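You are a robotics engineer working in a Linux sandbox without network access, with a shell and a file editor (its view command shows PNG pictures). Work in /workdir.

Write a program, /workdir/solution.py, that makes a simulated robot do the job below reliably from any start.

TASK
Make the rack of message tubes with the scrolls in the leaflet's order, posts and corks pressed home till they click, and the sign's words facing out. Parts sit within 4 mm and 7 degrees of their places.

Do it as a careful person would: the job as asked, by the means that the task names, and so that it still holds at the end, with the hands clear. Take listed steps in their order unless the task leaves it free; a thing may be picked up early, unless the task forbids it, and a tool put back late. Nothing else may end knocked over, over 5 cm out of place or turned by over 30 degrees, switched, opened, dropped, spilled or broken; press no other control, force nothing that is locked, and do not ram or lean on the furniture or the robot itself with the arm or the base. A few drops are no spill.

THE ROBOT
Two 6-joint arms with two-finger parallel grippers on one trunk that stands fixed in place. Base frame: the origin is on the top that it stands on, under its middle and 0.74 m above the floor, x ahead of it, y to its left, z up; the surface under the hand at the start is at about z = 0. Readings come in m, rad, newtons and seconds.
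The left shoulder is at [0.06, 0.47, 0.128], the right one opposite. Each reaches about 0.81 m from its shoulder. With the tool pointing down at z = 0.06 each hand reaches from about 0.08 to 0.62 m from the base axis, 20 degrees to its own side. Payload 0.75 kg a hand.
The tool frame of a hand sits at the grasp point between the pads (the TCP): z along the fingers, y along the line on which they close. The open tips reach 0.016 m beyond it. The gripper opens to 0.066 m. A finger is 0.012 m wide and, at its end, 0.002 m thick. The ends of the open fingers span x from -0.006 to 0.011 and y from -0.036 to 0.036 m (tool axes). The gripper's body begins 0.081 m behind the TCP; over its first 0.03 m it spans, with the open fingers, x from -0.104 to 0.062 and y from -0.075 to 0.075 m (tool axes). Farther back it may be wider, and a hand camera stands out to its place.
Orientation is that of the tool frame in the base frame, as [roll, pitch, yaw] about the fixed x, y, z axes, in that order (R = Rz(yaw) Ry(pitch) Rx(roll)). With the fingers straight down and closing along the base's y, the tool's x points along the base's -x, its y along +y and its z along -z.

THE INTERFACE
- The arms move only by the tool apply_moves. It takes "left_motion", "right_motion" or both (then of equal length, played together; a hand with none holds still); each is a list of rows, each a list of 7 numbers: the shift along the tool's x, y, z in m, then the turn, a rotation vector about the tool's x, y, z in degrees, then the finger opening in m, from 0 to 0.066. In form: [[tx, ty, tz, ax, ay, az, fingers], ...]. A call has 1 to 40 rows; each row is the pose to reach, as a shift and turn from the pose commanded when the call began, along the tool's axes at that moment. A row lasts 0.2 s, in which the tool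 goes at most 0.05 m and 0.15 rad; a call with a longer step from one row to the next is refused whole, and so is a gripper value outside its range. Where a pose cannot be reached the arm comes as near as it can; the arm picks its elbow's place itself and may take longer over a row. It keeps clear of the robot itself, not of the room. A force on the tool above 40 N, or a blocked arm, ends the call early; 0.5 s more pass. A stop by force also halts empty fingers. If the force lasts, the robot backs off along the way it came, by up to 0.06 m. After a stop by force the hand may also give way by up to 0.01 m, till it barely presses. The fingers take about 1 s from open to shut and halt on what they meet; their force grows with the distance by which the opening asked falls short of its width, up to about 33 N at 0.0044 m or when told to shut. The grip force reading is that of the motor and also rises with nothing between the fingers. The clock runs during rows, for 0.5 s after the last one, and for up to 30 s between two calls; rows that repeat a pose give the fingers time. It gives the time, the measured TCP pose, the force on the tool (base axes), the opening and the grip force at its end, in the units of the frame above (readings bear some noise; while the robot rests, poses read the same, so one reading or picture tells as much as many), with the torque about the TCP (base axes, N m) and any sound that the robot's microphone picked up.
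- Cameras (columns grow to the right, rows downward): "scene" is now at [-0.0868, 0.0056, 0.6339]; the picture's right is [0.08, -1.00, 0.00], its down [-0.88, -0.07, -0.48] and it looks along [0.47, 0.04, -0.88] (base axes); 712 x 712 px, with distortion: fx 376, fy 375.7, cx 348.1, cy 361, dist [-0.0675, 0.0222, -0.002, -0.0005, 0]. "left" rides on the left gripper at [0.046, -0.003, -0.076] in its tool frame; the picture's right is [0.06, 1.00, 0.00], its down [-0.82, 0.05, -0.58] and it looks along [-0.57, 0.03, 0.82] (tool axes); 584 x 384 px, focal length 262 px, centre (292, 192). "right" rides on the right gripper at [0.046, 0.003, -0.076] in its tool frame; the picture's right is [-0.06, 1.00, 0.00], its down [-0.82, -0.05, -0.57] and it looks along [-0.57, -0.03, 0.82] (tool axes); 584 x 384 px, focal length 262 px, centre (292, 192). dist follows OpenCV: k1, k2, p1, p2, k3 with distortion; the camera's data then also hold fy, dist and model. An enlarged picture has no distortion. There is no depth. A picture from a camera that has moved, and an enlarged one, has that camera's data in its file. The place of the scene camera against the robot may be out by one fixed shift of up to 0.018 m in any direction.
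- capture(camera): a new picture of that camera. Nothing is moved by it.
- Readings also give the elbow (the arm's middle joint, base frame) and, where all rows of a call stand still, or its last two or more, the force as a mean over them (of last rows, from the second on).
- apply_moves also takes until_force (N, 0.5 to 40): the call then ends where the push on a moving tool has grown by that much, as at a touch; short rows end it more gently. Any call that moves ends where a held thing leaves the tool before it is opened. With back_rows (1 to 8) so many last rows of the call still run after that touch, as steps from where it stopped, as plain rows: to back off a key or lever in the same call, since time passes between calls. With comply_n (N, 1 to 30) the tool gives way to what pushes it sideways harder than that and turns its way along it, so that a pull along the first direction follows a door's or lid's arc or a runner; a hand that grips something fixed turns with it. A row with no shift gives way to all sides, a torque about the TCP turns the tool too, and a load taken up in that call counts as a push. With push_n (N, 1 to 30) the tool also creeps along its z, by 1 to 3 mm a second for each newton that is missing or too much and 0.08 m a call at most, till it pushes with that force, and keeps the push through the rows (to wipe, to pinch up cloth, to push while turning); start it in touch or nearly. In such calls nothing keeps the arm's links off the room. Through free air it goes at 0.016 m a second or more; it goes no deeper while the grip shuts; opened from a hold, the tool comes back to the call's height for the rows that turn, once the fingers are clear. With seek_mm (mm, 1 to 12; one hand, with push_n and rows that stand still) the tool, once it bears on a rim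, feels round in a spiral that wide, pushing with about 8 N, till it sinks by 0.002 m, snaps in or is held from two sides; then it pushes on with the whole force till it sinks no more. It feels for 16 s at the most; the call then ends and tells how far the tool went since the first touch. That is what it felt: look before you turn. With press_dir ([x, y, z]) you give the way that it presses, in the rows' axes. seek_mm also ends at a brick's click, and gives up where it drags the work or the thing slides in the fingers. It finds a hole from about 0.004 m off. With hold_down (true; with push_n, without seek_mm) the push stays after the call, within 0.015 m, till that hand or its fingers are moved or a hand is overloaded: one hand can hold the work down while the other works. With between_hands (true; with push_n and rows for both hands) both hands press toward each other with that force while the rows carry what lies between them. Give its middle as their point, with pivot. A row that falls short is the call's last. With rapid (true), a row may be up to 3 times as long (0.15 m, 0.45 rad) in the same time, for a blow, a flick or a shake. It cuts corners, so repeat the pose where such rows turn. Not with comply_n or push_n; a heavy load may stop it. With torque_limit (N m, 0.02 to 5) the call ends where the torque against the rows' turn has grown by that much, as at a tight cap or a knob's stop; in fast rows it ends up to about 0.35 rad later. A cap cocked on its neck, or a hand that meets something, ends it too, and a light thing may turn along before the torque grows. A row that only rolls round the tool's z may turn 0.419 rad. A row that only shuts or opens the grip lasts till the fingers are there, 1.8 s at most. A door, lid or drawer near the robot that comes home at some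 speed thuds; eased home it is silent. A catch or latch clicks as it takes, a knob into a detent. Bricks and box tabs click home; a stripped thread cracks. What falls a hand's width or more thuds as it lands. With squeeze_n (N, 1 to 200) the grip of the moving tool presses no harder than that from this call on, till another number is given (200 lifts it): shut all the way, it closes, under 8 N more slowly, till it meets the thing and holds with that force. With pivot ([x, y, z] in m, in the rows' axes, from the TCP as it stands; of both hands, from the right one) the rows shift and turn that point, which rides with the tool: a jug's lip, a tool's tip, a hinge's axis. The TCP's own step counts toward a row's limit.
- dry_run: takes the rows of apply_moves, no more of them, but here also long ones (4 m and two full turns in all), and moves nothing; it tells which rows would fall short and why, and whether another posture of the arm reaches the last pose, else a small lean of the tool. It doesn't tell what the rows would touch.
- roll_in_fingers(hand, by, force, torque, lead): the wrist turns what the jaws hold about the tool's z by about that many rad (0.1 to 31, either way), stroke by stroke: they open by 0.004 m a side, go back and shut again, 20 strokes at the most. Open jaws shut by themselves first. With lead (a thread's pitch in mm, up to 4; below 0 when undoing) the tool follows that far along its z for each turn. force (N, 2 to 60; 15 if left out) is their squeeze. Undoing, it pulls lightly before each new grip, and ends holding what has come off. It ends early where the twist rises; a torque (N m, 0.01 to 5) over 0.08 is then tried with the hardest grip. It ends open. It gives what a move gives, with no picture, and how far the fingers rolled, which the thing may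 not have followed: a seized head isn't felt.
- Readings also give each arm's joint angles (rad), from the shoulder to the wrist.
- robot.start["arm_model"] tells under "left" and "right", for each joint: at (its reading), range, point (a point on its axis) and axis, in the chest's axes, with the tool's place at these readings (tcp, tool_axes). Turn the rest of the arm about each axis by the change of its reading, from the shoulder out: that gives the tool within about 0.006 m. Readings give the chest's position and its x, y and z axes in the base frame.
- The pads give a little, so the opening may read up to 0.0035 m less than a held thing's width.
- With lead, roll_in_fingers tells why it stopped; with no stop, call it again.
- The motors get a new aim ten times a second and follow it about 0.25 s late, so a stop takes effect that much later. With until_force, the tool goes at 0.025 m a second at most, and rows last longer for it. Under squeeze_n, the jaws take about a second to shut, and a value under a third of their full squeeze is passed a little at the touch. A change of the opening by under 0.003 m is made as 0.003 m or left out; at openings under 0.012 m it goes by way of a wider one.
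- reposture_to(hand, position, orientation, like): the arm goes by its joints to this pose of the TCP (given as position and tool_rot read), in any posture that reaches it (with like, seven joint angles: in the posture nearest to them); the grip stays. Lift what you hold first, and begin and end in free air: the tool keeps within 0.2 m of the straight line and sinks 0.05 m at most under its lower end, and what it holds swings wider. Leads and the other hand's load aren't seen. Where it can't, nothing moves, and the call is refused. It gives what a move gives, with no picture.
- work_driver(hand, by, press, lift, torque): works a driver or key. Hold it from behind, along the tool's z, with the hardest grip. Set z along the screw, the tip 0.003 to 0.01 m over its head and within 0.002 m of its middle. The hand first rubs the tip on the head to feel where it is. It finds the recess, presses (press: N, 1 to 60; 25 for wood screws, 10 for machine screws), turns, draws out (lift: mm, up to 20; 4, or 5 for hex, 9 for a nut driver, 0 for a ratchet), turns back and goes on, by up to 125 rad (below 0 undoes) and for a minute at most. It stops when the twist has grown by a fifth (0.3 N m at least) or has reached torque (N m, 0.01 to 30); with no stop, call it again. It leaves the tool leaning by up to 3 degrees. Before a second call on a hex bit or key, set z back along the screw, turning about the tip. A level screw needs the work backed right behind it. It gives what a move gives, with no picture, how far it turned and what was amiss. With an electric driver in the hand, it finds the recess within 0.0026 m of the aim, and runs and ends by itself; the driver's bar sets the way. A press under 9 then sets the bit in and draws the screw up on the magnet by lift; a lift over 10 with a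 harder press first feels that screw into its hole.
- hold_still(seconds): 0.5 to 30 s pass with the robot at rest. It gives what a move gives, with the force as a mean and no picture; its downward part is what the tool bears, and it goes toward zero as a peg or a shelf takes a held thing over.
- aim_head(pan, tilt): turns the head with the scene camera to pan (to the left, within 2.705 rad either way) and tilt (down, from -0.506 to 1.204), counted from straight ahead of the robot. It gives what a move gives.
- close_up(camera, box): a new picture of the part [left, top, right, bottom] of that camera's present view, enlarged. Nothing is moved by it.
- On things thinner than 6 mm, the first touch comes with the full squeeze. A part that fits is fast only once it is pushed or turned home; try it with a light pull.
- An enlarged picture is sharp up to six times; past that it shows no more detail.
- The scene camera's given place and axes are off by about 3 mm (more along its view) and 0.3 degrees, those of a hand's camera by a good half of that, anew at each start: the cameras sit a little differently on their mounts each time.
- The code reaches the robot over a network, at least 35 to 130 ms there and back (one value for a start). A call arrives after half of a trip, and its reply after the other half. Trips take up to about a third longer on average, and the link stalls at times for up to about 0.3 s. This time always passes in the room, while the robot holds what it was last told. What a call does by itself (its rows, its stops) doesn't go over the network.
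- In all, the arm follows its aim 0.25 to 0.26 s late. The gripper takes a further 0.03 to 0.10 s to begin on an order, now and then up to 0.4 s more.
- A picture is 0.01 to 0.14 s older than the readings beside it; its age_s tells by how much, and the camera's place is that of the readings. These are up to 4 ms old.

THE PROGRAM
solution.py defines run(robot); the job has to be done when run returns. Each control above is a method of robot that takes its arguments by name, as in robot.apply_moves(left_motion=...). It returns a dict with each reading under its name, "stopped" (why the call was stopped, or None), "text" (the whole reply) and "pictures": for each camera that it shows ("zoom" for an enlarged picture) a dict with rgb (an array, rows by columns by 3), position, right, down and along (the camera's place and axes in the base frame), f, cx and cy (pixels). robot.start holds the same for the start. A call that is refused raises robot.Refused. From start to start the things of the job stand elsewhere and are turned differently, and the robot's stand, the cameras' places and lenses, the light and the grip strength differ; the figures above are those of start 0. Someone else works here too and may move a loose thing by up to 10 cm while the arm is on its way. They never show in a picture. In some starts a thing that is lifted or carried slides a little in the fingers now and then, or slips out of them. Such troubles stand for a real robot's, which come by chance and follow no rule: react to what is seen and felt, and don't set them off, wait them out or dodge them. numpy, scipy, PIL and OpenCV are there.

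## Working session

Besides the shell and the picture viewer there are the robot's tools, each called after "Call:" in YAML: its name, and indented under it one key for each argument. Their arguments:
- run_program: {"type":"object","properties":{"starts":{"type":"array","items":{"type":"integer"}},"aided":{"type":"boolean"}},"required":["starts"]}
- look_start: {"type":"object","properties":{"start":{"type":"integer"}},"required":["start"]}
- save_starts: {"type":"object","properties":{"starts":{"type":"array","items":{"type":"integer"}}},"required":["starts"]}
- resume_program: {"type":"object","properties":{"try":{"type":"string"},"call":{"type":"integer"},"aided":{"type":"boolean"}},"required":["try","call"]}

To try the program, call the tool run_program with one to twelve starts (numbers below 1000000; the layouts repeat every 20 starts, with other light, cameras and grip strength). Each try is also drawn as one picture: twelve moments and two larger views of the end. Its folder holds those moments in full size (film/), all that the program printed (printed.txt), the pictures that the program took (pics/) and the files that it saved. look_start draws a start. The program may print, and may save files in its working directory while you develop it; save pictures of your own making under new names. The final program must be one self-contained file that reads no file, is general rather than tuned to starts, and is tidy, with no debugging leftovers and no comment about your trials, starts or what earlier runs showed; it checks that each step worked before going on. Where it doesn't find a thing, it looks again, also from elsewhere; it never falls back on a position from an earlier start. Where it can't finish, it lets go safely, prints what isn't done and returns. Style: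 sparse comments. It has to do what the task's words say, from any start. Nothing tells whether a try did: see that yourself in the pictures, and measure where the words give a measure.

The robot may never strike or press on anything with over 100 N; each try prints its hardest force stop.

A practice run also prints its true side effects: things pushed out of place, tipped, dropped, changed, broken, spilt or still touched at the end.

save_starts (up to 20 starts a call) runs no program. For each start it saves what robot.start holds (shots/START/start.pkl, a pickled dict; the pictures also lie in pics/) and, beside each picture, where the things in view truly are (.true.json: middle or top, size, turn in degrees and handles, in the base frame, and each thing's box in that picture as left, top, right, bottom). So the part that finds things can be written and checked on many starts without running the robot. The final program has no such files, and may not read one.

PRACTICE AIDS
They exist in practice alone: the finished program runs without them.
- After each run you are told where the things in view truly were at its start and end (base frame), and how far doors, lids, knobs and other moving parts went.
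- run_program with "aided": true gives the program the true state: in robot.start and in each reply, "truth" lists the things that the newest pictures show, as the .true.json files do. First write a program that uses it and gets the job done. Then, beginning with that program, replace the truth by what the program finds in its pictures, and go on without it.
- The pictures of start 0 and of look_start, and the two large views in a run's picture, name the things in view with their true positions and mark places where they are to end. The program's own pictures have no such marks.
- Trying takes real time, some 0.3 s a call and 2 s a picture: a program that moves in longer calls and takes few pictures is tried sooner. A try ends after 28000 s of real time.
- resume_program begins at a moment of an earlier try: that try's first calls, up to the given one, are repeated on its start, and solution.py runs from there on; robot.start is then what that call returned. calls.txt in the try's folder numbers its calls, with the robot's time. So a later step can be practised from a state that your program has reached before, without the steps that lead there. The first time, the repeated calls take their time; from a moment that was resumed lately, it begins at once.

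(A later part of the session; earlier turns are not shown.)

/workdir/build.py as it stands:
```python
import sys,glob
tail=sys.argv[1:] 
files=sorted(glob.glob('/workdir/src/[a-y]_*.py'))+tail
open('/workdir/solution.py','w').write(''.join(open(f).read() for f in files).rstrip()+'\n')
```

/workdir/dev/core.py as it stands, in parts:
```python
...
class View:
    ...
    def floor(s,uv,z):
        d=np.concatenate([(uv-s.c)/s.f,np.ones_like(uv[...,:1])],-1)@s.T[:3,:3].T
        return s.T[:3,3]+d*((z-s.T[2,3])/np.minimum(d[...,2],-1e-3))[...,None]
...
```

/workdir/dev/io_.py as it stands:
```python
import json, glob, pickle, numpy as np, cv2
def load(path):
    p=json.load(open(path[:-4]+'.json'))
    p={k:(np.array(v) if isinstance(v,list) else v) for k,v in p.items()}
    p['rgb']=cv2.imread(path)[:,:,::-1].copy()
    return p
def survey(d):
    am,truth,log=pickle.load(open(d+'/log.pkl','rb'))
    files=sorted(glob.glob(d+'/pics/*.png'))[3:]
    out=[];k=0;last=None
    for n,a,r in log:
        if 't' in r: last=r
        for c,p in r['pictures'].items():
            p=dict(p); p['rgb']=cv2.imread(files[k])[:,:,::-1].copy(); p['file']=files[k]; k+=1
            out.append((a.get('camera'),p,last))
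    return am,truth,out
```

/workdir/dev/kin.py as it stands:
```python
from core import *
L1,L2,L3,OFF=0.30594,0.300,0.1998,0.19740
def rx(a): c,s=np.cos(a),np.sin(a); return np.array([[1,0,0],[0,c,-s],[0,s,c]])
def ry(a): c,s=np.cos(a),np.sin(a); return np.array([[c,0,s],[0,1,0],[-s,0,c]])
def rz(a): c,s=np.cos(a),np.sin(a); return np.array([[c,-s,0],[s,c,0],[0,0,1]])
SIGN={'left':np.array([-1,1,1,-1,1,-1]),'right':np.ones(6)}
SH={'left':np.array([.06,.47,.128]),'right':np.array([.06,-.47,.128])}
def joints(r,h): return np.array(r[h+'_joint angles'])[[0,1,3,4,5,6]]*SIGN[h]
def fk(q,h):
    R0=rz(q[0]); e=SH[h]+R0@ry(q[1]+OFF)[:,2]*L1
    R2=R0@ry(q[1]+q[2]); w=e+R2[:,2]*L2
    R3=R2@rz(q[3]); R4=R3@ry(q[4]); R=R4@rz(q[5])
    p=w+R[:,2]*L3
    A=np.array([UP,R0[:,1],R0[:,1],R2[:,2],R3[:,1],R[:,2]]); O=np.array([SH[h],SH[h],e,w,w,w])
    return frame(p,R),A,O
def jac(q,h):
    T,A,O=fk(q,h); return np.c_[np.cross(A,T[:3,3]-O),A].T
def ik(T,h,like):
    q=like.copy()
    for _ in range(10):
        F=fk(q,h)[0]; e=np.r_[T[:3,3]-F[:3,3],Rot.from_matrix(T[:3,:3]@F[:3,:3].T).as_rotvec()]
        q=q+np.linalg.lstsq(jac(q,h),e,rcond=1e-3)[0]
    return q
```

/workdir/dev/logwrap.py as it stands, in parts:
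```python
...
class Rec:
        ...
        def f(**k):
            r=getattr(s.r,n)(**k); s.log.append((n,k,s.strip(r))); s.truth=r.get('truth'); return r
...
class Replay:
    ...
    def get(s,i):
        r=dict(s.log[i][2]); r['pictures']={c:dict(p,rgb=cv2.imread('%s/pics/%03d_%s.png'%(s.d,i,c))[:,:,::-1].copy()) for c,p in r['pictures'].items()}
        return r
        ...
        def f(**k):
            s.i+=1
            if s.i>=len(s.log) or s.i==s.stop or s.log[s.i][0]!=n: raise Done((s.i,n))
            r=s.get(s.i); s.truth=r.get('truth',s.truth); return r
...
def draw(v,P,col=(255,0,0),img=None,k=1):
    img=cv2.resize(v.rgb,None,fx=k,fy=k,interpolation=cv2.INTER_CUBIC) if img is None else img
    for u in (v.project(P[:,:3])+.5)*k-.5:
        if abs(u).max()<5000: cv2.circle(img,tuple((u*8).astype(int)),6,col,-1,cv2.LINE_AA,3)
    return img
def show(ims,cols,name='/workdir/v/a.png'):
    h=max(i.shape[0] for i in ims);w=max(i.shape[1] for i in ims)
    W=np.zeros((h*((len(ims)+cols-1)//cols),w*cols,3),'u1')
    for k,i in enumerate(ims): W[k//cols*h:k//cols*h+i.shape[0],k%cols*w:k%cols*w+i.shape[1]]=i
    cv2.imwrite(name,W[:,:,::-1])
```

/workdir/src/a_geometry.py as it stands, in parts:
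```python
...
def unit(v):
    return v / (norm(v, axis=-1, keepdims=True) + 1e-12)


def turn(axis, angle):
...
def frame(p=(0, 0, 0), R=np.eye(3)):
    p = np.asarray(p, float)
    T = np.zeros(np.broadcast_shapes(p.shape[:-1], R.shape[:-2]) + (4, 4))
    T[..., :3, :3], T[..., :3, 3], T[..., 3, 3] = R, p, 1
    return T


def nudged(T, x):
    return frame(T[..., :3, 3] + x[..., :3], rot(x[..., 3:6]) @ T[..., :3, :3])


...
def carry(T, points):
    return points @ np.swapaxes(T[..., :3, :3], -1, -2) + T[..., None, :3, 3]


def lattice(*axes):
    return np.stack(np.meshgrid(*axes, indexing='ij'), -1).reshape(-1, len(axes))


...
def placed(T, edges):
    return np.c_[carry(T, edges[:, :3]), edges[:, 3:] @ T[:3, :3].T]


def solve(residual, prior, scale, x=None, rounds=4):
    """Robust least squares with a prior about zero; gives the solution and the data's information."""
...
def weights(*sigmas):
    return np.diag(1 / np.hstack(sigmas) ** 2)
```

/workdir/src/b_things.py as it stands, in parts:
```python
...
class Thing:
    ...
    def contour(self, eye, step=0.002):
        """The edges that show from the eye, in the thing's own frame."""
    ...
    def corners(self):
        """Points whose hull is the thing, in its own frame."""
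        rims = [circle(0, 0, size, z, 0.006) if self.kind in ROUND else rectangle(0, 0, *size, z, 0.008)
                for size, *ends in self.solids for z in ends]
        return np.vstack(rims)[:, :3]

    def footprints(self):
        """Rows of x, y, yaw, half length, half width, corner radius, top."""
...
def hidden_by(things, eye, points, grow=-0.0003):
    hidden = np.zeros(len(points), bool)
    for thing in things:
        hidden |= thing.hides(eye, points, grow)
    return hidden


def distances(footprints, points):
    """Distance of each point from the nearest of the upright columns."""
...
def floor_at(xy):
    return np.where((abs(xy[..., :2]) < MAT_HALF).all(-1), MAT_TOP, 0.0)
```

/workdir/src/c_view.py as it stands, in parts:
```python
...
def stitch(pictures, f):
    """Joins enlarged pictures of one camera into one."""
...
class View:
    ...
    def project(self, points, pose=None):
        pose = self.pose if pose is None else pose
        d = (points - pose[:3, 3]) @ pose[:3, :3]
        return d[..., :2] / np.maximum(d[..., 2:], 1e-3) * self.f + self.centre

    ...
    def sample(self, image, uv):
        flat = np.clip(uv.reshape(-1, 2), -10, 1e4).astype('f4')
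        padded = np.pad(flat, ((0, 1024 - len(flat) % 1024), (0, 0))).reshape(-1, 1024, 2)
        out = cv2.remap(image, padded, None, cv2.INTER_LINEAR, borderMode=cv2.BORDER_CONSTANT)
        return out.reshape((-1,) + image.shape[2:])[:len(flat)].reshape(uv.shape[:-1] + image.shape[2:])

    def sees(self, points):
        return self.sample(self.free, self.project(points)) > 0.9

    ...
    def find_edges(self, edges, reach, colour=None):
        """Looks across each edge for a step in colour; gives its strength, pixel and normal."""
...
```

View /workdir/v/a.png

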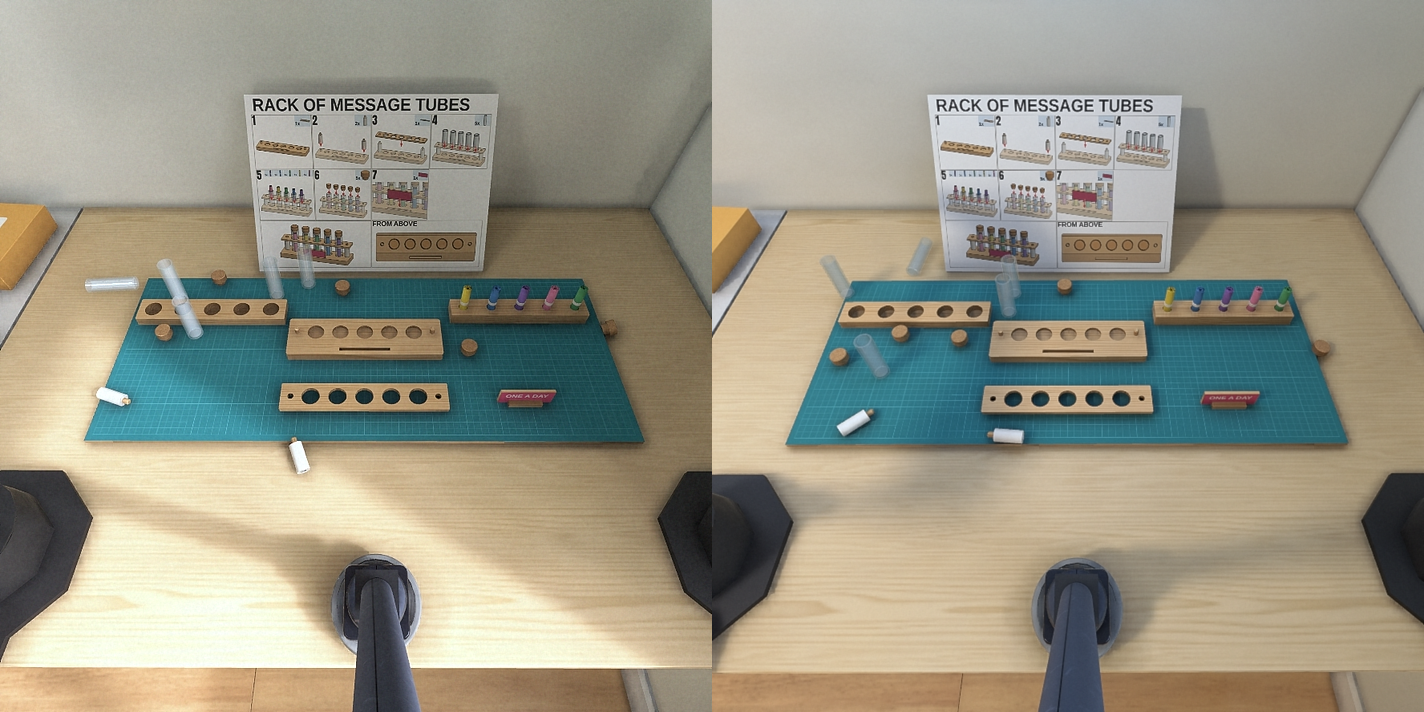

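```bash
cd /workdir/src && cat > d_find.py <<'EOF'
# ---------------------------------------------------------------- finding things

# Colours of the paper scrolls and the sign as (warmth, green), with white at zero.
PLATE_STAND = 0.008
HOLE_FLOOR = 0.003


def ramp(value, low, high):
    return np.clip((value - low) / (high - low), 0, 1)


def tones(view):
    """The picture's colours with the camera's cast taken out: the mat is near (-0.7, 0.3), the table (0.3, 0)."""
    if not hasattr(view, 'tones'):
        c, g = (cv2.GaussianBlur(a, (0, 0), 1.2) for a in (view.warmth, view.green))
        lit = (view.free > 0.5) & (view.grey > np.log(45)) & (view.image.max(2) < 248)
        mat = lit & (view.teal > 0.9)
        cold, teal = (np.median(a[mat]) if mat.sum() > 500 else usual for a, usual in ((c, -0.75), (g, 0.3)))
        wood = lit & (c > cold + 0.85)
        warm = np.median(c[wood]) if wood.sum() > 3000 else cold + 1.12
        view.tones = np.dstack([(c - warm) / (warm - cold) + 0.3, g - teal + 0.3]).astype('f4')
    return view.tones


def likeness(view, kind, hue=None):
    """How much each pixel has the colour of such a thing, from 0 to 1."""
    c, g = np.moveaxis(tones(view), 2, 0)
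    if kind == 'tube':
        like = ramp(c, -0.56, -0.45) * ramp(c, 0.23, 0.15) * ramp(g, 0.3, 0.22) * ramp(view.grey, 3.9, 4.3)
    elif kind == 'post':
        like = ramp(c, -0.3, -0.2) * ramp(c, 0.2, 0.1) * ramp(view.grey, 4.2, 4.8)
    elif kind == 'cork':
        like = ramp(c, 0.33, 0.43) * ramp(g, 0.16, 0.08) * ramp(g, -0.25, -0.15)
    elif kind == 'sign':
        like = ramp(g, -0.15, -0.3) * ramp(c, -0.1, 0.05)
    elif kind == 'scroll':
        like = ramp(np.hypot(c - hue[0], g - hue[1]), 0.3, 0.15)
    else:
        like = ramp(c, 0.0, 0.2) * ramp(g, -0.3, -0.15)
    return (like * view.free).astype('f4')


def resting(kind):
    """The ways in which a thing can rest, as turns and the height of its middle over the floor."""
    thing = Thing(kind, np.eye(4))
    half = thing.length / 2
    if kind in ROUND:
        ways = [(np.eye(3), half)] + [(turn(0, np.pi), half)] * (kind == 'cork')
        return ways + [(turn(2, a * DEG) @ turn(1, np.pi / 2), thing.radius) for a in range(0, 360, 15)]
    yaws = [turn(2, a * DEG) for a in range(-90, 90, 6)]
    return [(R, half + PLATE_STAND * (kind == 'plate')) for R in yaws]


def probes(view, thing, R, middles):
    """Pixels on and just beside a thing for each place of its middle."""
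    if thing.kind not in ROUND:
        (hx, hy), h = thing.solids[0][0], thing.length / 2
        on = lattice([-0.8 * hx, 0.8 * hx], np.linspace(-0.92, 0.92, 7) * hy, [h] if hx > 0.01 else [0, 0.7 * h])
        off = np.vstack([lattice([hx + 0.005], np.linspace(-0.9, 0.9, 5) * hy, [h + 0.003]),
                         lattice([-hx - 0.005], np.linspace(-0.9, 0.9, 5) * hy, [-h - 0.005]),
                         lattice([-0.5 * hx, 0.5 * hx], [-hy - 0.009, hy + 0.009], [0])])
        return (view.project(middles[:, None] + P @ R.T) for P in (on, off))
    rays = unit(middles - view.eye)[:, None]
    axis = R[:, 2]
    side = unit(np.cross(rays, axis + 1e-4))
    ahead = np.cross(side, rays)
    low, high = {'post': (-0.025, 0.015), 'cork': (-0.002, 0.0105)}.get(thing.kind, np.array([-0.5, 0.5]) * thing.length)
    spine = middles[:, None] + np.linspace(low, high, 6 if thing.kind != 'cork' else 2)[:, None] * axis
    cap = thing.radius * abs(rays @ axis)[..., None] * ahead
    ends = np.concatenate([spine[:, :1] - 0.6 * cap, spine[:, -1:] + 0.6 * cap], 1)
    on = [spine + k * thing.radius * side for k in (-0.65, 0, 0.65)] + [ends]
    off = [spine + k * (thing.radius + 0.004) * side for k in (-1, 1)]
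    beyond = middles[:, None] + np.array([[-0.5], [0.5]]) * thing.length * axis + np.array([[-1], [1]]) * (cap + 0.004 * ahead)
    off += [beyond + k * thing.radius * side for k in (-0.4, 0.4)]
    return (view.project(np.concatenate(P, 1)) for P in (on, off))


def colour_score(view, like, thing, R, middles):
    on, off = probes(view, thing, R, middles)
    seen = view.sample(view.open, on)
    inside = view.sample(like, on).sum(1) / np.maximum(seen.sum(1), 0.6 * seen.shape[1])
    return inside - 0.7 * view.sample(like, off).mean(1)


def shade_out(view, things):
    """Marks the pixels that the known things take up."""
    view.open = view.free.copy()
    for thing in things:
        points = carry(thing.pose, thing.corners())
        if ((points - view.eye) @ view.pose[:3, 2]).min() > 0.02:
            cv2.fillConvexPoly(view.open, cv2.convexHull(view.project(points).astype('i4')), 0)


def guesses(view, kind, hue, area, known, count):
    """Poses of rest within the area (two corners) whose outline holds the thing's colour."""
    thing = Thing(kind, np.eye(4), hue)
    shade_out(view, [t for t in known if kind in ('cork', 'sign', t.kind) or kind not in ROUND])
    like = likeness(view, kind, hue) * view.open
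    xy = lattice(*(np.arange(lo, hi, 0.003 if kind in ROUND else 0.004) for lo, hi in zip(*area)))
    found, gates = [], {}
    for R, height in resting(kind):
        if height not in gates:
            middles = np.c_[xy, floor_at(xy) + height]
            size = int(2.2 * min(thing.radius, 0.007) * view.f / norm(middles - view.eye, axis=1).mean()) + 1
            near = view.sample(cv2.blur(like, (size, size)), view.project(middles))
            wide = view.sample(cv2.blur(like, (12 * size, 12 * size)), view.project(middles))
            gates[height] = middles[((near > 0.3) | (kind == 'plate') & (wide > 0.2)) & (wide < 0.8)]
        middles = gates[height]
        if len(middles):
            score = colour_score(view, like, thing, R, middles)
            found += [(score[i], R, middles[i]) for i in np.argsort(-score)[:400] if score[i] > 0.2]
    chosen = []
    for score, R, middle in sorted(found, key=lambda f: -f[0]):
        k = 2 if kind in ROUND else 1
        if not any(norm(middle - m) < 0.016 and abs(R[:, k] @ S[:, k]) > 0.75 for S, m in chosen):
            chosen.append((R, middle))
            if len(chosen) == count:
                break
    back = frame([0, 0, -thing.length / 2])
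    flips = [np.eye(3)]
    if kind in ('post', 'cork', 'base'):
        flips.append(turn(2 if kind == 'base' else 0, np.pi))
    return [Thing(kind, frame(m, R @ F) @ back, hue) for R, m in chosen for F in flips
            if kind != 'post' or (R @ F)[2, 2] > -0.5]


def visible_edges(view, thing, others):
    edges = thing.contour(view.eye)
    world = placed(thing.pose, edges)
    keep = view.sees(world[:, :3]) & (world[:, 2] > floor_at(world) - 0.002)
    near = [t for t in others if t is not thing
            and norm(np.cross(t.middle - view.eye, unit(thing.middle - view.eye))) < 0.2]
    return edges[keep & ~hidden_by(near, view.eye, world[:, :3])], len(edges)


def fit(thing, views, others, prior, reaches):
    """Moves the thing till its edges lie on those in the pictures; reaches are in metres."""
    centre = frame([0, 0, thing.length / 2])
    start, x = thing.pose @ centre, np.zeros(6)
    if thing.kind in ROUND:
        prior = prior + 1e6 * np.outer(*[np.r_[0, 0, 0, thing.pose[:3, 2]]] * 2)
    for reach in reaches:
        found = []
        for view in views:
            edges, _ = visible_edges(view, thing, others)
            pixels = max(1.5, reach * view.f / norm(thing.middle - view.eye))
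            strength, q, n = view.find_edges(placed(thing.pose, edges), pixels)
            ok = strength > 0.035
            found.append((view, edges[ok, :3] - centre[:3, 3], q[ok], n[ok] / pixels * ramp(strength[ok, None], -0.1, 0.2)))

        def misfit(x):
            pose = nudged(start, x)
            return np.concatenate([((v.project(carry(pose, P)) - q) * n).sum(1) for v, P, q, n in found])

        x, _ = solve(misfit, prior * 3, 0.45, x, 3)
        thing.pose = nudged(start, x) @ inv(centre)


def support(thing, views, others):
    """The share of the thing's edges that the pictures bear out."""
    total = count = 0
    for view in views:
        edges, whole = visible_edges(view, thing, others)
        edges = placed(thing.pose, edges)
        near = max(0.8, 0.0004 * view.f / norm(thing.middle - view.eye))
        strength, q, n = view.find_edges(edges, 2.5 * near)
        miss = ((view.project(edges[:, :3]) - q) * n).sum(1)
        total += (ramp(strength, 0.02, 0.10) * np.exp(-0.5 * (miss / near) ** 2)).sum()
        count += len(edges) + 0.1 * (whole - len(edges))
    return total / max(count, 1)


def rest_prior(thing):
    """How freely a thing that rests on the table or the mat may differ from a guess."""
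    to_rim = abs((abs(thing.middle[:2]) - MAT_HALF).max())
    lying = thing.kind in ROUND and abs(thing.pose[2, 2]) < 0.9
    if lying and to_rim < thing.length / 2 + 0.012:
        return weights([0.01, 0.01, 0.005], [0.2] * 3)
    rise = 0.004 if thing.kind == 'plate' else 0.0007
    return weights([0.01, 0.01, rise], [0.005, 0.005, 0.3])


def appraise(thing, views, known):
    """Fits a guess and tells how well it is borne out in edges and colour."""
    fit(thing, views, known, rest_prior(thing), (0.005, 0.003, 0.0015, 0.001))
    view = views[0]
    colour = colour_score(view, likeness(view, thing.kind, thing.hue) * view.open, thing, thing.pose[:3, :3], thing.middle[None])[0]
    thing.edge, thing.colour = support(thing, views, known), colour
    return thing.edge + 0.3 * colour


def overlap(view, a, b):
    """The share of the smaller outline that two things have in common."""
    hulls = [cv2.convexHull(view.project(carry(t.pose, t.corners())).astype('f4')) for t in (a, b)]
    return cv2.intersectConvexConvex(*hulls)[0] / min(cv2.contourArea(h) for h in hulls)


def find(views, wanted, area, known, least=0.5):
    """Looks for the wanted things, given as (kind, hue, count), beside the known ones."""
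    scored = []
    for kind, hue, count in wanted:
        scored += [(appraise(t, views, known), t) for t in guesses(views[0], kind, hue, area, known, 6 + 4 * count)]
    left = {(kind, hue): count for kind, hue, count in wanted}
    found = []
    for score, thing in sorted(scored, key=lambda s: -s[0]):
        thing.score = score
        if score > least and left[thing.kind, thing.hue] and not any(clash(views[0], thing, t) for t in found + known):
            found.append(thing)
            left[thing.kind, thing.hue] -= 1
    return found


def clash(view, a, b):
    if a.kind in ROUND and b.kind not in ROUND:
        return a.kind == 'cork' and overlap(view, a, b) > 0.8
    sunk = distances(b.footprints(), carry(a.pose, a.corners())).min() < -0.003
    return sunk or overlap(view, a, b) > (0.6 if a.kind == b.kind else 0.85)


EOF
cd /workdir; python3 build.py; cat > dev/u1.py <<'EOF'
import sys,time; sys.path[:0]=['dev','.']
from io_ import survey
from logwrap import draw,show
from solution import *
import pickle
np.set_printoptions(precision=1,suppress=True,linewidth=200)
M=pickle.load(open('dev/mosaics.pkl','rb'))
ims=[]
for s in map(int,sys.argv[1:]):
    pic,T,truth=M[s]; v=View(stitch([pic],1100),T); t0=time.time()
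    fx=find([v],[(k,None,1) for k in('base','plate','tube block','scroll block','sign')],([-.16,-.4],[.16,.4]),[]); t1=time.time()
    th=find([v],[('tube',None,5),('post',None,2),('cork',None,5)],([-.27,-.52],[.27,.54]),fx,0.3)
    print('start',s,'%.1f %.1f'%(t1-t0,time.time()-t1))
    img=None
    for t in fx+th:
        d=[(norm(np.array(u['centre'])-[.365,.015,0]-t.middle),u) for u in truth if t.kind in u['name']]
        e=''
        if d:
            dd,u=min(d,key=lambda a:a[0])
            if dd<.06: e='err %.1f y%d t%d'%(dd*1e3,u['yaw'],u['tilt'])
        print('  %-12s %.2f e%.2f c%.2f'%(t.kind,t.score,t.edge,t.colour),t.middle*1e3,'tilt %d yaw %d'%(np.arccos(t.pose[2,2])/DEG,np.arctan2(*t.pose[1::-1,2 if t.kind in ROUND else 0])/DEG),e)
        img=draw(v,placed(t.pose,t.contour(v.eye)),img=img)
    ims.append(img[120:760])
show(ims,1)
EOF
python3 dev/u1.py 4 0
```

```text
start 4 2.0 1.8
  tube block   1.15 e0.88 c0.90 [ 72.1 260.   18. ] tilt 0 yaw 0 
  base         1.12 e0.82 c1.00 [14.9  0.1 18.1] tilt 0 yaw 0 
  scroll block 0.84 e0.58 c0.86 [  72.3 -263.6   20.9] tilt 0 yaw 0 
  sign         0.81 e0.54 c0.89 [ -98.5 -237.7   25. ] tilt 0 yaw 1 err 4.2 y-90 t0
  plate        0.78 e0.48 c1.00 [-96.4  -7.8  23.5] tilt 0 yaw 0 err 8.3 y-90 t0
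  cork         1.14 e0.84 c1.00 [ 155.9 -366.    10.5] tilt 0 yaw 127 
  cork         1.11 e0.81 c1.00 [113.3 255.6  20.4] tilt 0 yaw -5 err 1.0 y178 t0
  post         1.06 e0.80 c0.87 [-178.2  281.3    8.7] tilt 90 yaw 68 err 10.0 y159 t90
  post         1.05 e0.78 c0.90 [-194.   197.5    7.5] tilt 89 yaw -131 err 1.8 y139 t90
  cork         1.04 e0.74 c1.00 [110.   18.9  20.5] tilt 0 yaw -151 
  tube         0.99 e0.69 c1.00 [142.6 363.9  52.4] tilt 0 yaw -174 err 1.3 y131 t0
  tube         0.98 e0.74 c0.81 [115.7 -65.1  24.7] tilt 91 yaw -3 err 40.3 y-169 t0
  tube         0.98 e0.72 c0.86 [194.9 327.5  10.3] tilt 93 yaw 27 
  cork         0.94 e0.64 c1.00 [139.1 156.7  20.5] tilt 0 yaw -132 
  tube         0.92 e0.63 c0.95 [  6.9 387.3  52.5] tilt 0 yaw -86 err 1.1 y47 t0
  tube         0.90 e0.60 c1.00 [ -0.5 166.8  52.6] tilt 0 yaw 80 err 1.0 y140 t0
  cork         0.78 e0.60 c0.61 [ 68.6 415.1  12.6] tilt 87 yaw 90 err 0.6 y-179 t90
start 0 2.0 2.1
  base         1.23 e0.93 c1.00 [14.9  0.1 18.2] tilt 0 yaw 0 
  plate        1.23 e0.93 c1.00 [-95.2   0.1  21.6] tilt 0 yaw 0 err 0.6 y-90 t0
  tube block   1.13 e0.85 c0.93 [ 72.  260.1  18.1] tilt 0 yaw 0 
  sign         0.89 e0.61 c0.96 [ -99.6 -236.8   24.9] tilt 0 yaw 1 err 5.6 y-90 t0
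  scroll block 0.83 e0.57 c0.86 [  72.4 -263.8   20.8] tilt 0 yaw 0 
  post         1.15 e0.86 c0.99 [-179.3   92.     9.6] tilt 90 yaw 21 err 1.6 y-71 t83
  cork         1.12 e0.82 c1.00 [  -6.7 -166.6   20.4] tilt 0 yaw 115 
  post         1.07 e0.81 c0.87 [-94.3 373.5  18.1] tilt 87 yaw -109 err 1.2 y162 t90
  cork         1.06 e0.76 c1.00 [148.4 263.6  20.5] tilt 0 yaw -153 err 0.9 y39 t0
  tube         1.05 e0.75 c1.00 [141.6 459.5  11.9] tilt 90 yaw 93 err 0.7 y-176 t90
  tube         0.93 e0.70 c0.78 [162.2 361.5   9. ] tilt 94 yaw 32 
  cork         0.90 e0.60 c1.00 [131.3  40.7  20.5] tilt 179 yaw -8 
  cork         0.89 e0.59 c1.00 [ 29.8 334.2  20.5] tilt 179 yaw 23 err 7.1 y-18 t0
  tube         0.87 e0.61 c0.87 [ 31.5 284.   52.6] tilt 0 yaw -28 err 1.2 y178 t0
  tube         0.77 e0.57 c0.66 [114.9 157.6  52.5] tilt 0 yaw -80 err 1.3 y-111 t0
  tube         0.73 e0.50 c0.74 [145.1 103.2  52.6] tilt 0 yaw -44 err 1.2 y161 t0
  cork         0.69 e0.41 c0.91 [  45.5 -408.2   11.2] tilt 86 yaw -88 
```

```bash
cd /workdir; cat > dev/u2.py <<'EOF'
import sys,time; sys.path[:0]=['dev','.']
from io_ import survey
from logwrap import draw,show
from solution import *
import pickle
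hp=pickle.load(open('dev/handposes.pkl','rb')); print(type(hp), len(hp)); 
k=list(hp)[0] if isinstance(hp,dict) else 0
print(k,hp[k] if not isinstance(hp[k],list) else hp[k][0])
EOF
python3 dev/u2.py; cat dev/t5b.py | head -20
```

```text
<class 'list'> 200
0 (0, 'left', {'stopped': None, 't': 7.9, 'left_position': [0.3324, 0.1272, 0.169], 'left_tool_rot': [-3.129, -0.012, 1.445], 'left_ft_force': [-8.9, 12.5, -2.8], 'left_mean force': [-8.87, 11.82, -2.92], 'left_wrist_torque': [0.24, 0.31, 0.04], 'left_gripper_width': 0.0659, 'left_gripper_force': 0.1, 'left_joint angles': [0.899, 0.29, 0.0, 1.381, 0.0, 1.489, -0.798], 'left_elbow': [0.149, 0.358, 0.3981], 'right_position': [0.2536, -0.4488, 0.2965], 'right_tool_rot': [-3.14, -0.017, 3.138], 'right_ft_force': [10.2, 2.6, 7.0], 'right_mean force': [9.66, 2.4, 7.44], 'right_wrist_torque': [0.05, -0.16, -0.02], 'right_gripper_width': 0.0659, 'right_gripper_force': 0.0, 'right_joint angles': [0.108, -0.501, 0.0, 1.813, 0.0, 1.847, 0.11], 'right_elbow': [-0.0311, -0.48, 0.42], 'chest position': [0.0001, -0.0, 0.1281], 'chest axes': [[1.0, 0.0, 0.0], [0.0, 1.0, 0.0], [0.0, 0.0, 1.0]], 'head pan, tilt': [0.0, 0.899], 'truth': [{'name': 'rack top plate', 'centre': [0.27, 0.015, 0.021], 'size': [0.25, 0.044, 0.006], 'yaw': -90.0, 'tilt': 0, 'foot_top_z': [0.018, 0.024]}, {'name': 'message tube', 'centre': [0.475, 0.343, 0.053], 'size': [0.026, 0.024, 0.085], 'yaw': 100.0, 'tilt': 0, 'foot_top_z': [0.01, 0.095]}, {'name': 'pink message scroll', 'centre': [0.437, -0.292, 0.046], 'size': [0.013, 0.013, 0.066], 'yaw': -90.0, 'tilt': 0, 'foot_top_z': [0.013, 0.079]}, {'name': 'message tube', 'centre': [0.507, 0.474, 0.012], 'size': [0.026, 0.024, 0.085], 'yaw': -176.0, 'tilt': 90, 'foot_top_z': [-0.005, 0.03]}, {'name': 'yellow message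 scroll', 'centre': [0.437, -0.151, 0.046], 'size': [0.013, 0.013, 0.066], 'yaw': -90.0, 'tilt': 0, 'foot_top_z': [0.013, 0.079]}, {'name': 'message tube', 'centre': [0.396, 0.298, 0.053], 'size': [0.026, 0.024, 0.085], 'yaw': 178.0, 'tilt': 0, 'foot_top_z': [0.01, 0.095]}, {'name': 'green message scroll', 'centre': [0.437, -0.339, 0.046], 'size': [0.013, 0.013, 0.066], 'yaw': -90.0, 'tilt': 0, 'foot_top_z': [0.013, 0.079]}, {'name': 'message tube', 'centre': [0.509, 0.118, 0.053], 'size': [0.026, 0.024, 0.085], 'yaw': 161.0, 'tilt': 0, 'foot_top_z': [0.01, 0.095]}, {'name': 'blue message scroll', 'centre': [0.437, -0.198, 0.046], 'size': [0.013, 0.013, 0.066], 'yaw': -90.0, 'tilt': 0, 'foot_top_z': [0.013, 0.079]}, {'name': 'message tube', 'centre': [0.481, 0.172, 0.053], 'size': [0.026, 0.024, 0.085], 'yaw': -111.0, 'tilt': 0, 'foot_top_z': [0.01, 0.095]}, {'name': 'purple message scroll', 'centre': [0.437, -0.245, 0.046], 'size': [0.013, 0.013, 0.066], 'yaw': -90.0, 'tilt': 0, 'foot_top_z': [0.013, 0.079]}, {'name': 'rack sign', 'centre': [0.27, -0.225, 0.025], 'size': [0.08, 0.005, 0.03], 'yaw': -90.0, 'tilt': 0, 'foot_top_z': [0.01, 0.04]}, {'name': 'rack post', 'centre': [0.185, 0.107, 0.011], 'size': [0.018, 0.018, 0.05], 'yaw': -71.0, 'tilt': 83, 'foot_top_z': [-0.003, 0.026]}, {'name': 'rack post', 'centre': [0.27, 0.388, 0.019], 'size': [0.018, 0.018, 0.05], 'yaw': 162.0, 'tilt': 90, 'foot_top_z': [0.008, 0.03]}, {'name': 'cork stopper', 'centre': [0.389, 0.345, 0.021], 'size': [0.026, 0.025, 0.021], 'yaw': -18.0, 'tilt': 0, 'foot_top_z': [0.01, 0.031]}, {'name': 'cork stopper', 'centre': [0.514, 0.279, 0.021], 'size': [0.026, 0.025, 0.021], 'yaw': 39.0, 'tilt': 0, 'foot_top_z': [0.01, 0.031]}], 'pictures': {}}, array([[ 5.95782709e-02, -8.16164752e-01, -5.74739531e-01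,
         4.60747835e-02],
       [ 9.98223598e-01,  4.85505111e-02,  3.45325473e-02,
        -3.34328807e-03],
       [-2.80349927e-04, -5.75775951e-01,  8.17607470e-01,
        -7.61165340e-02],
       [ 0.00000000e+00,  0.00000000e+00,  0.00000000e+00,
         1.00000000e+00]]), array([[ 0.99790457, -0.06163608, -0.01968386, -0.03022935],
       [-0.06239461, -0.8361605 , -0.54492433,  0.15151416],
       [ 0.01712813,  0.54501065, -0.83825415,  0.24548265],
       [ 0.        ,  0.        ,  0.        ,  1.        ]]), 710, np.float64(0.9366197183098591), array([[ 1.38716488e+09, -2.99051251e+04, -4.53810005e+07,
         3.23513322e+07, -3.65758235e+08,  2.83578907e+08],
       [-2.99051251e+04,  6.41164993e+08, -1.97371906e+08,
         1.77730821e+08,  2.62214952e+06,  1.34616689e+07],
       [-4.53810005e+07, -1.97371906e+08,  2.91940684e+08,
        -9.30445955e+07,  6.20633909e+06, -3.02103908e+07],
       [ 3.23513322e+07,  1.77730821e+08, -9.30445955e+07,
         6.00070604e+07, -8.22881337e+06,  1.54015103e+07],
       [-3.65758235e+08,  2.62214952e+06,  6.20633909e+06,
        -8.22881337e+06,  9.88106881e+07, -7.08184996e+07],
       [ 2.83578907e+08,  1.34616689e+07, -3.02103908e+07,
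         1.54015103e+07, -7.08184996e+07,  1.00842471e+08]]), 'runs/005_start0/pics/015_left.png')
import sys; sys.path.insert(0,'dev')
from io_ import *; from hand import *
np.set_printoptions(precision=2,suppress=True,linewidth=200)
hp=pickle.load(open('dev/handposes.pkl','rb'))
V=[]
for s,c,r,C,T,n,inl,H,f in hp:
    if inl>.92 and n>400:
        v=View(load(f),T); prepare(v); v.free=finger_mask(v,C,.066); V.append(v)
print(len(V),len(hp))
V=V[::2]
for s in (0,1,2,3,4,6):
    am,truth,pics=survey(f'runs/005_start{s}'); V+=scene_cal([p for c,p,_ in pics[2:8]])[0]
def R(x,y,hx,hy,z):
    return np.vstack([np.c_[x+s*hx+0*t,y+t*hy,z+0*t,0*t,1+0*t,0*t] for s in(-1,1) for t in [np.linspace(-.9,.9,30)]]+[np.c_[x+t*hx,y+s*hy+0*t,z+0*t,1+0*t,0*t,0*t] for s in(-1,1) for t in [np.linspace(-.7,.7,8)]])
def holes(x,y,pitch,r,z,ks=(-2,-1,0,1,2)): return np.vstack([ring(x,y+k*pitch,r,z,16) for k in ks])
M={'base':(lambda p:np.vstack([R(*p[:5]),holes(p[5],p[1],p[6],p[7],p[4]),R(p[8],p[1],p[9],p[10],p[4])]),[16,0,36,125,26,24,40,13.3,-10,2.7,40.5]),
 'tb':(lambda p:np.vstack([R(*p[:5]),holes(p[0],p[1],p[5],p[6],p[4])]),[72,260,22,124,34,50,13.5]),
 'sb':(lambda p:np.vstack([R(*p[:5]),holes(p[0],p[1],p[5],p[6],p[4])]),[72,-260,18,113,38,47,7.5]),
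 'plate':(lambda p:np.vstack([R(*p[:5]),holes(p[0],p[1],p[5],p[6],p[4]),holes(p[0],p[1],p[7],p[8],p[4],(-1,1))]),[-95,0,22,125,24,40,13.5,110,4.5]),
 'sign':(lambda p:R(*p[:5]),[-95,-240,2.5,40,40])}
```

```bash
cd /workdir; cat > dev/u2.py <<'EOF'
import sys,time; sys.path[:0]=['dev','.']
from io_ import load
from logwrap import draw,show
from solution import *
import pickle
hp=pickle.load(open('dev/handposes.pkl','rb'))
out={'ts':[],'tl':[],'c':[],'p':[]}
for s,c,r,C,T,n,inl,H,f in hp:
    v=None
    for u in r['truth']:
        k={'message tube':'ts' if u['tilt']<10 else 'tl','cork stopper':'c','rack post':'p'}.get(u['name'])
        if not k: continue
        v=v or View(load(f),T)
        P=np.array(u['centre'])-[.365,.015,0]; d=(P-v.eye)@T[:3,2]; uv=v.project(P); h=int((.06 if k[0]=='t' else .025 if k=='c' else .04)*262/max(d,.01))
        if d>.03 and h<uv[0]<584-h and h<uv[1]<384-h-20 :
            x,y=uv.astype(int); out[k].append((d,cv2.resize(v.rgb[y-h:y+h,x-h:x+h],(280,280),interpolation=cv2.INTER_CUBIC)))
ims=[]
for k in out: ims+=[i for d,i in sorted(out[k],key=lambda a:a[0])[:5]]; print(k,len(out[k]))
show(ims,5)
EOF
python3 dev/u2.py
```

```text
ts 230
tl 28
c 133
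p 134
```

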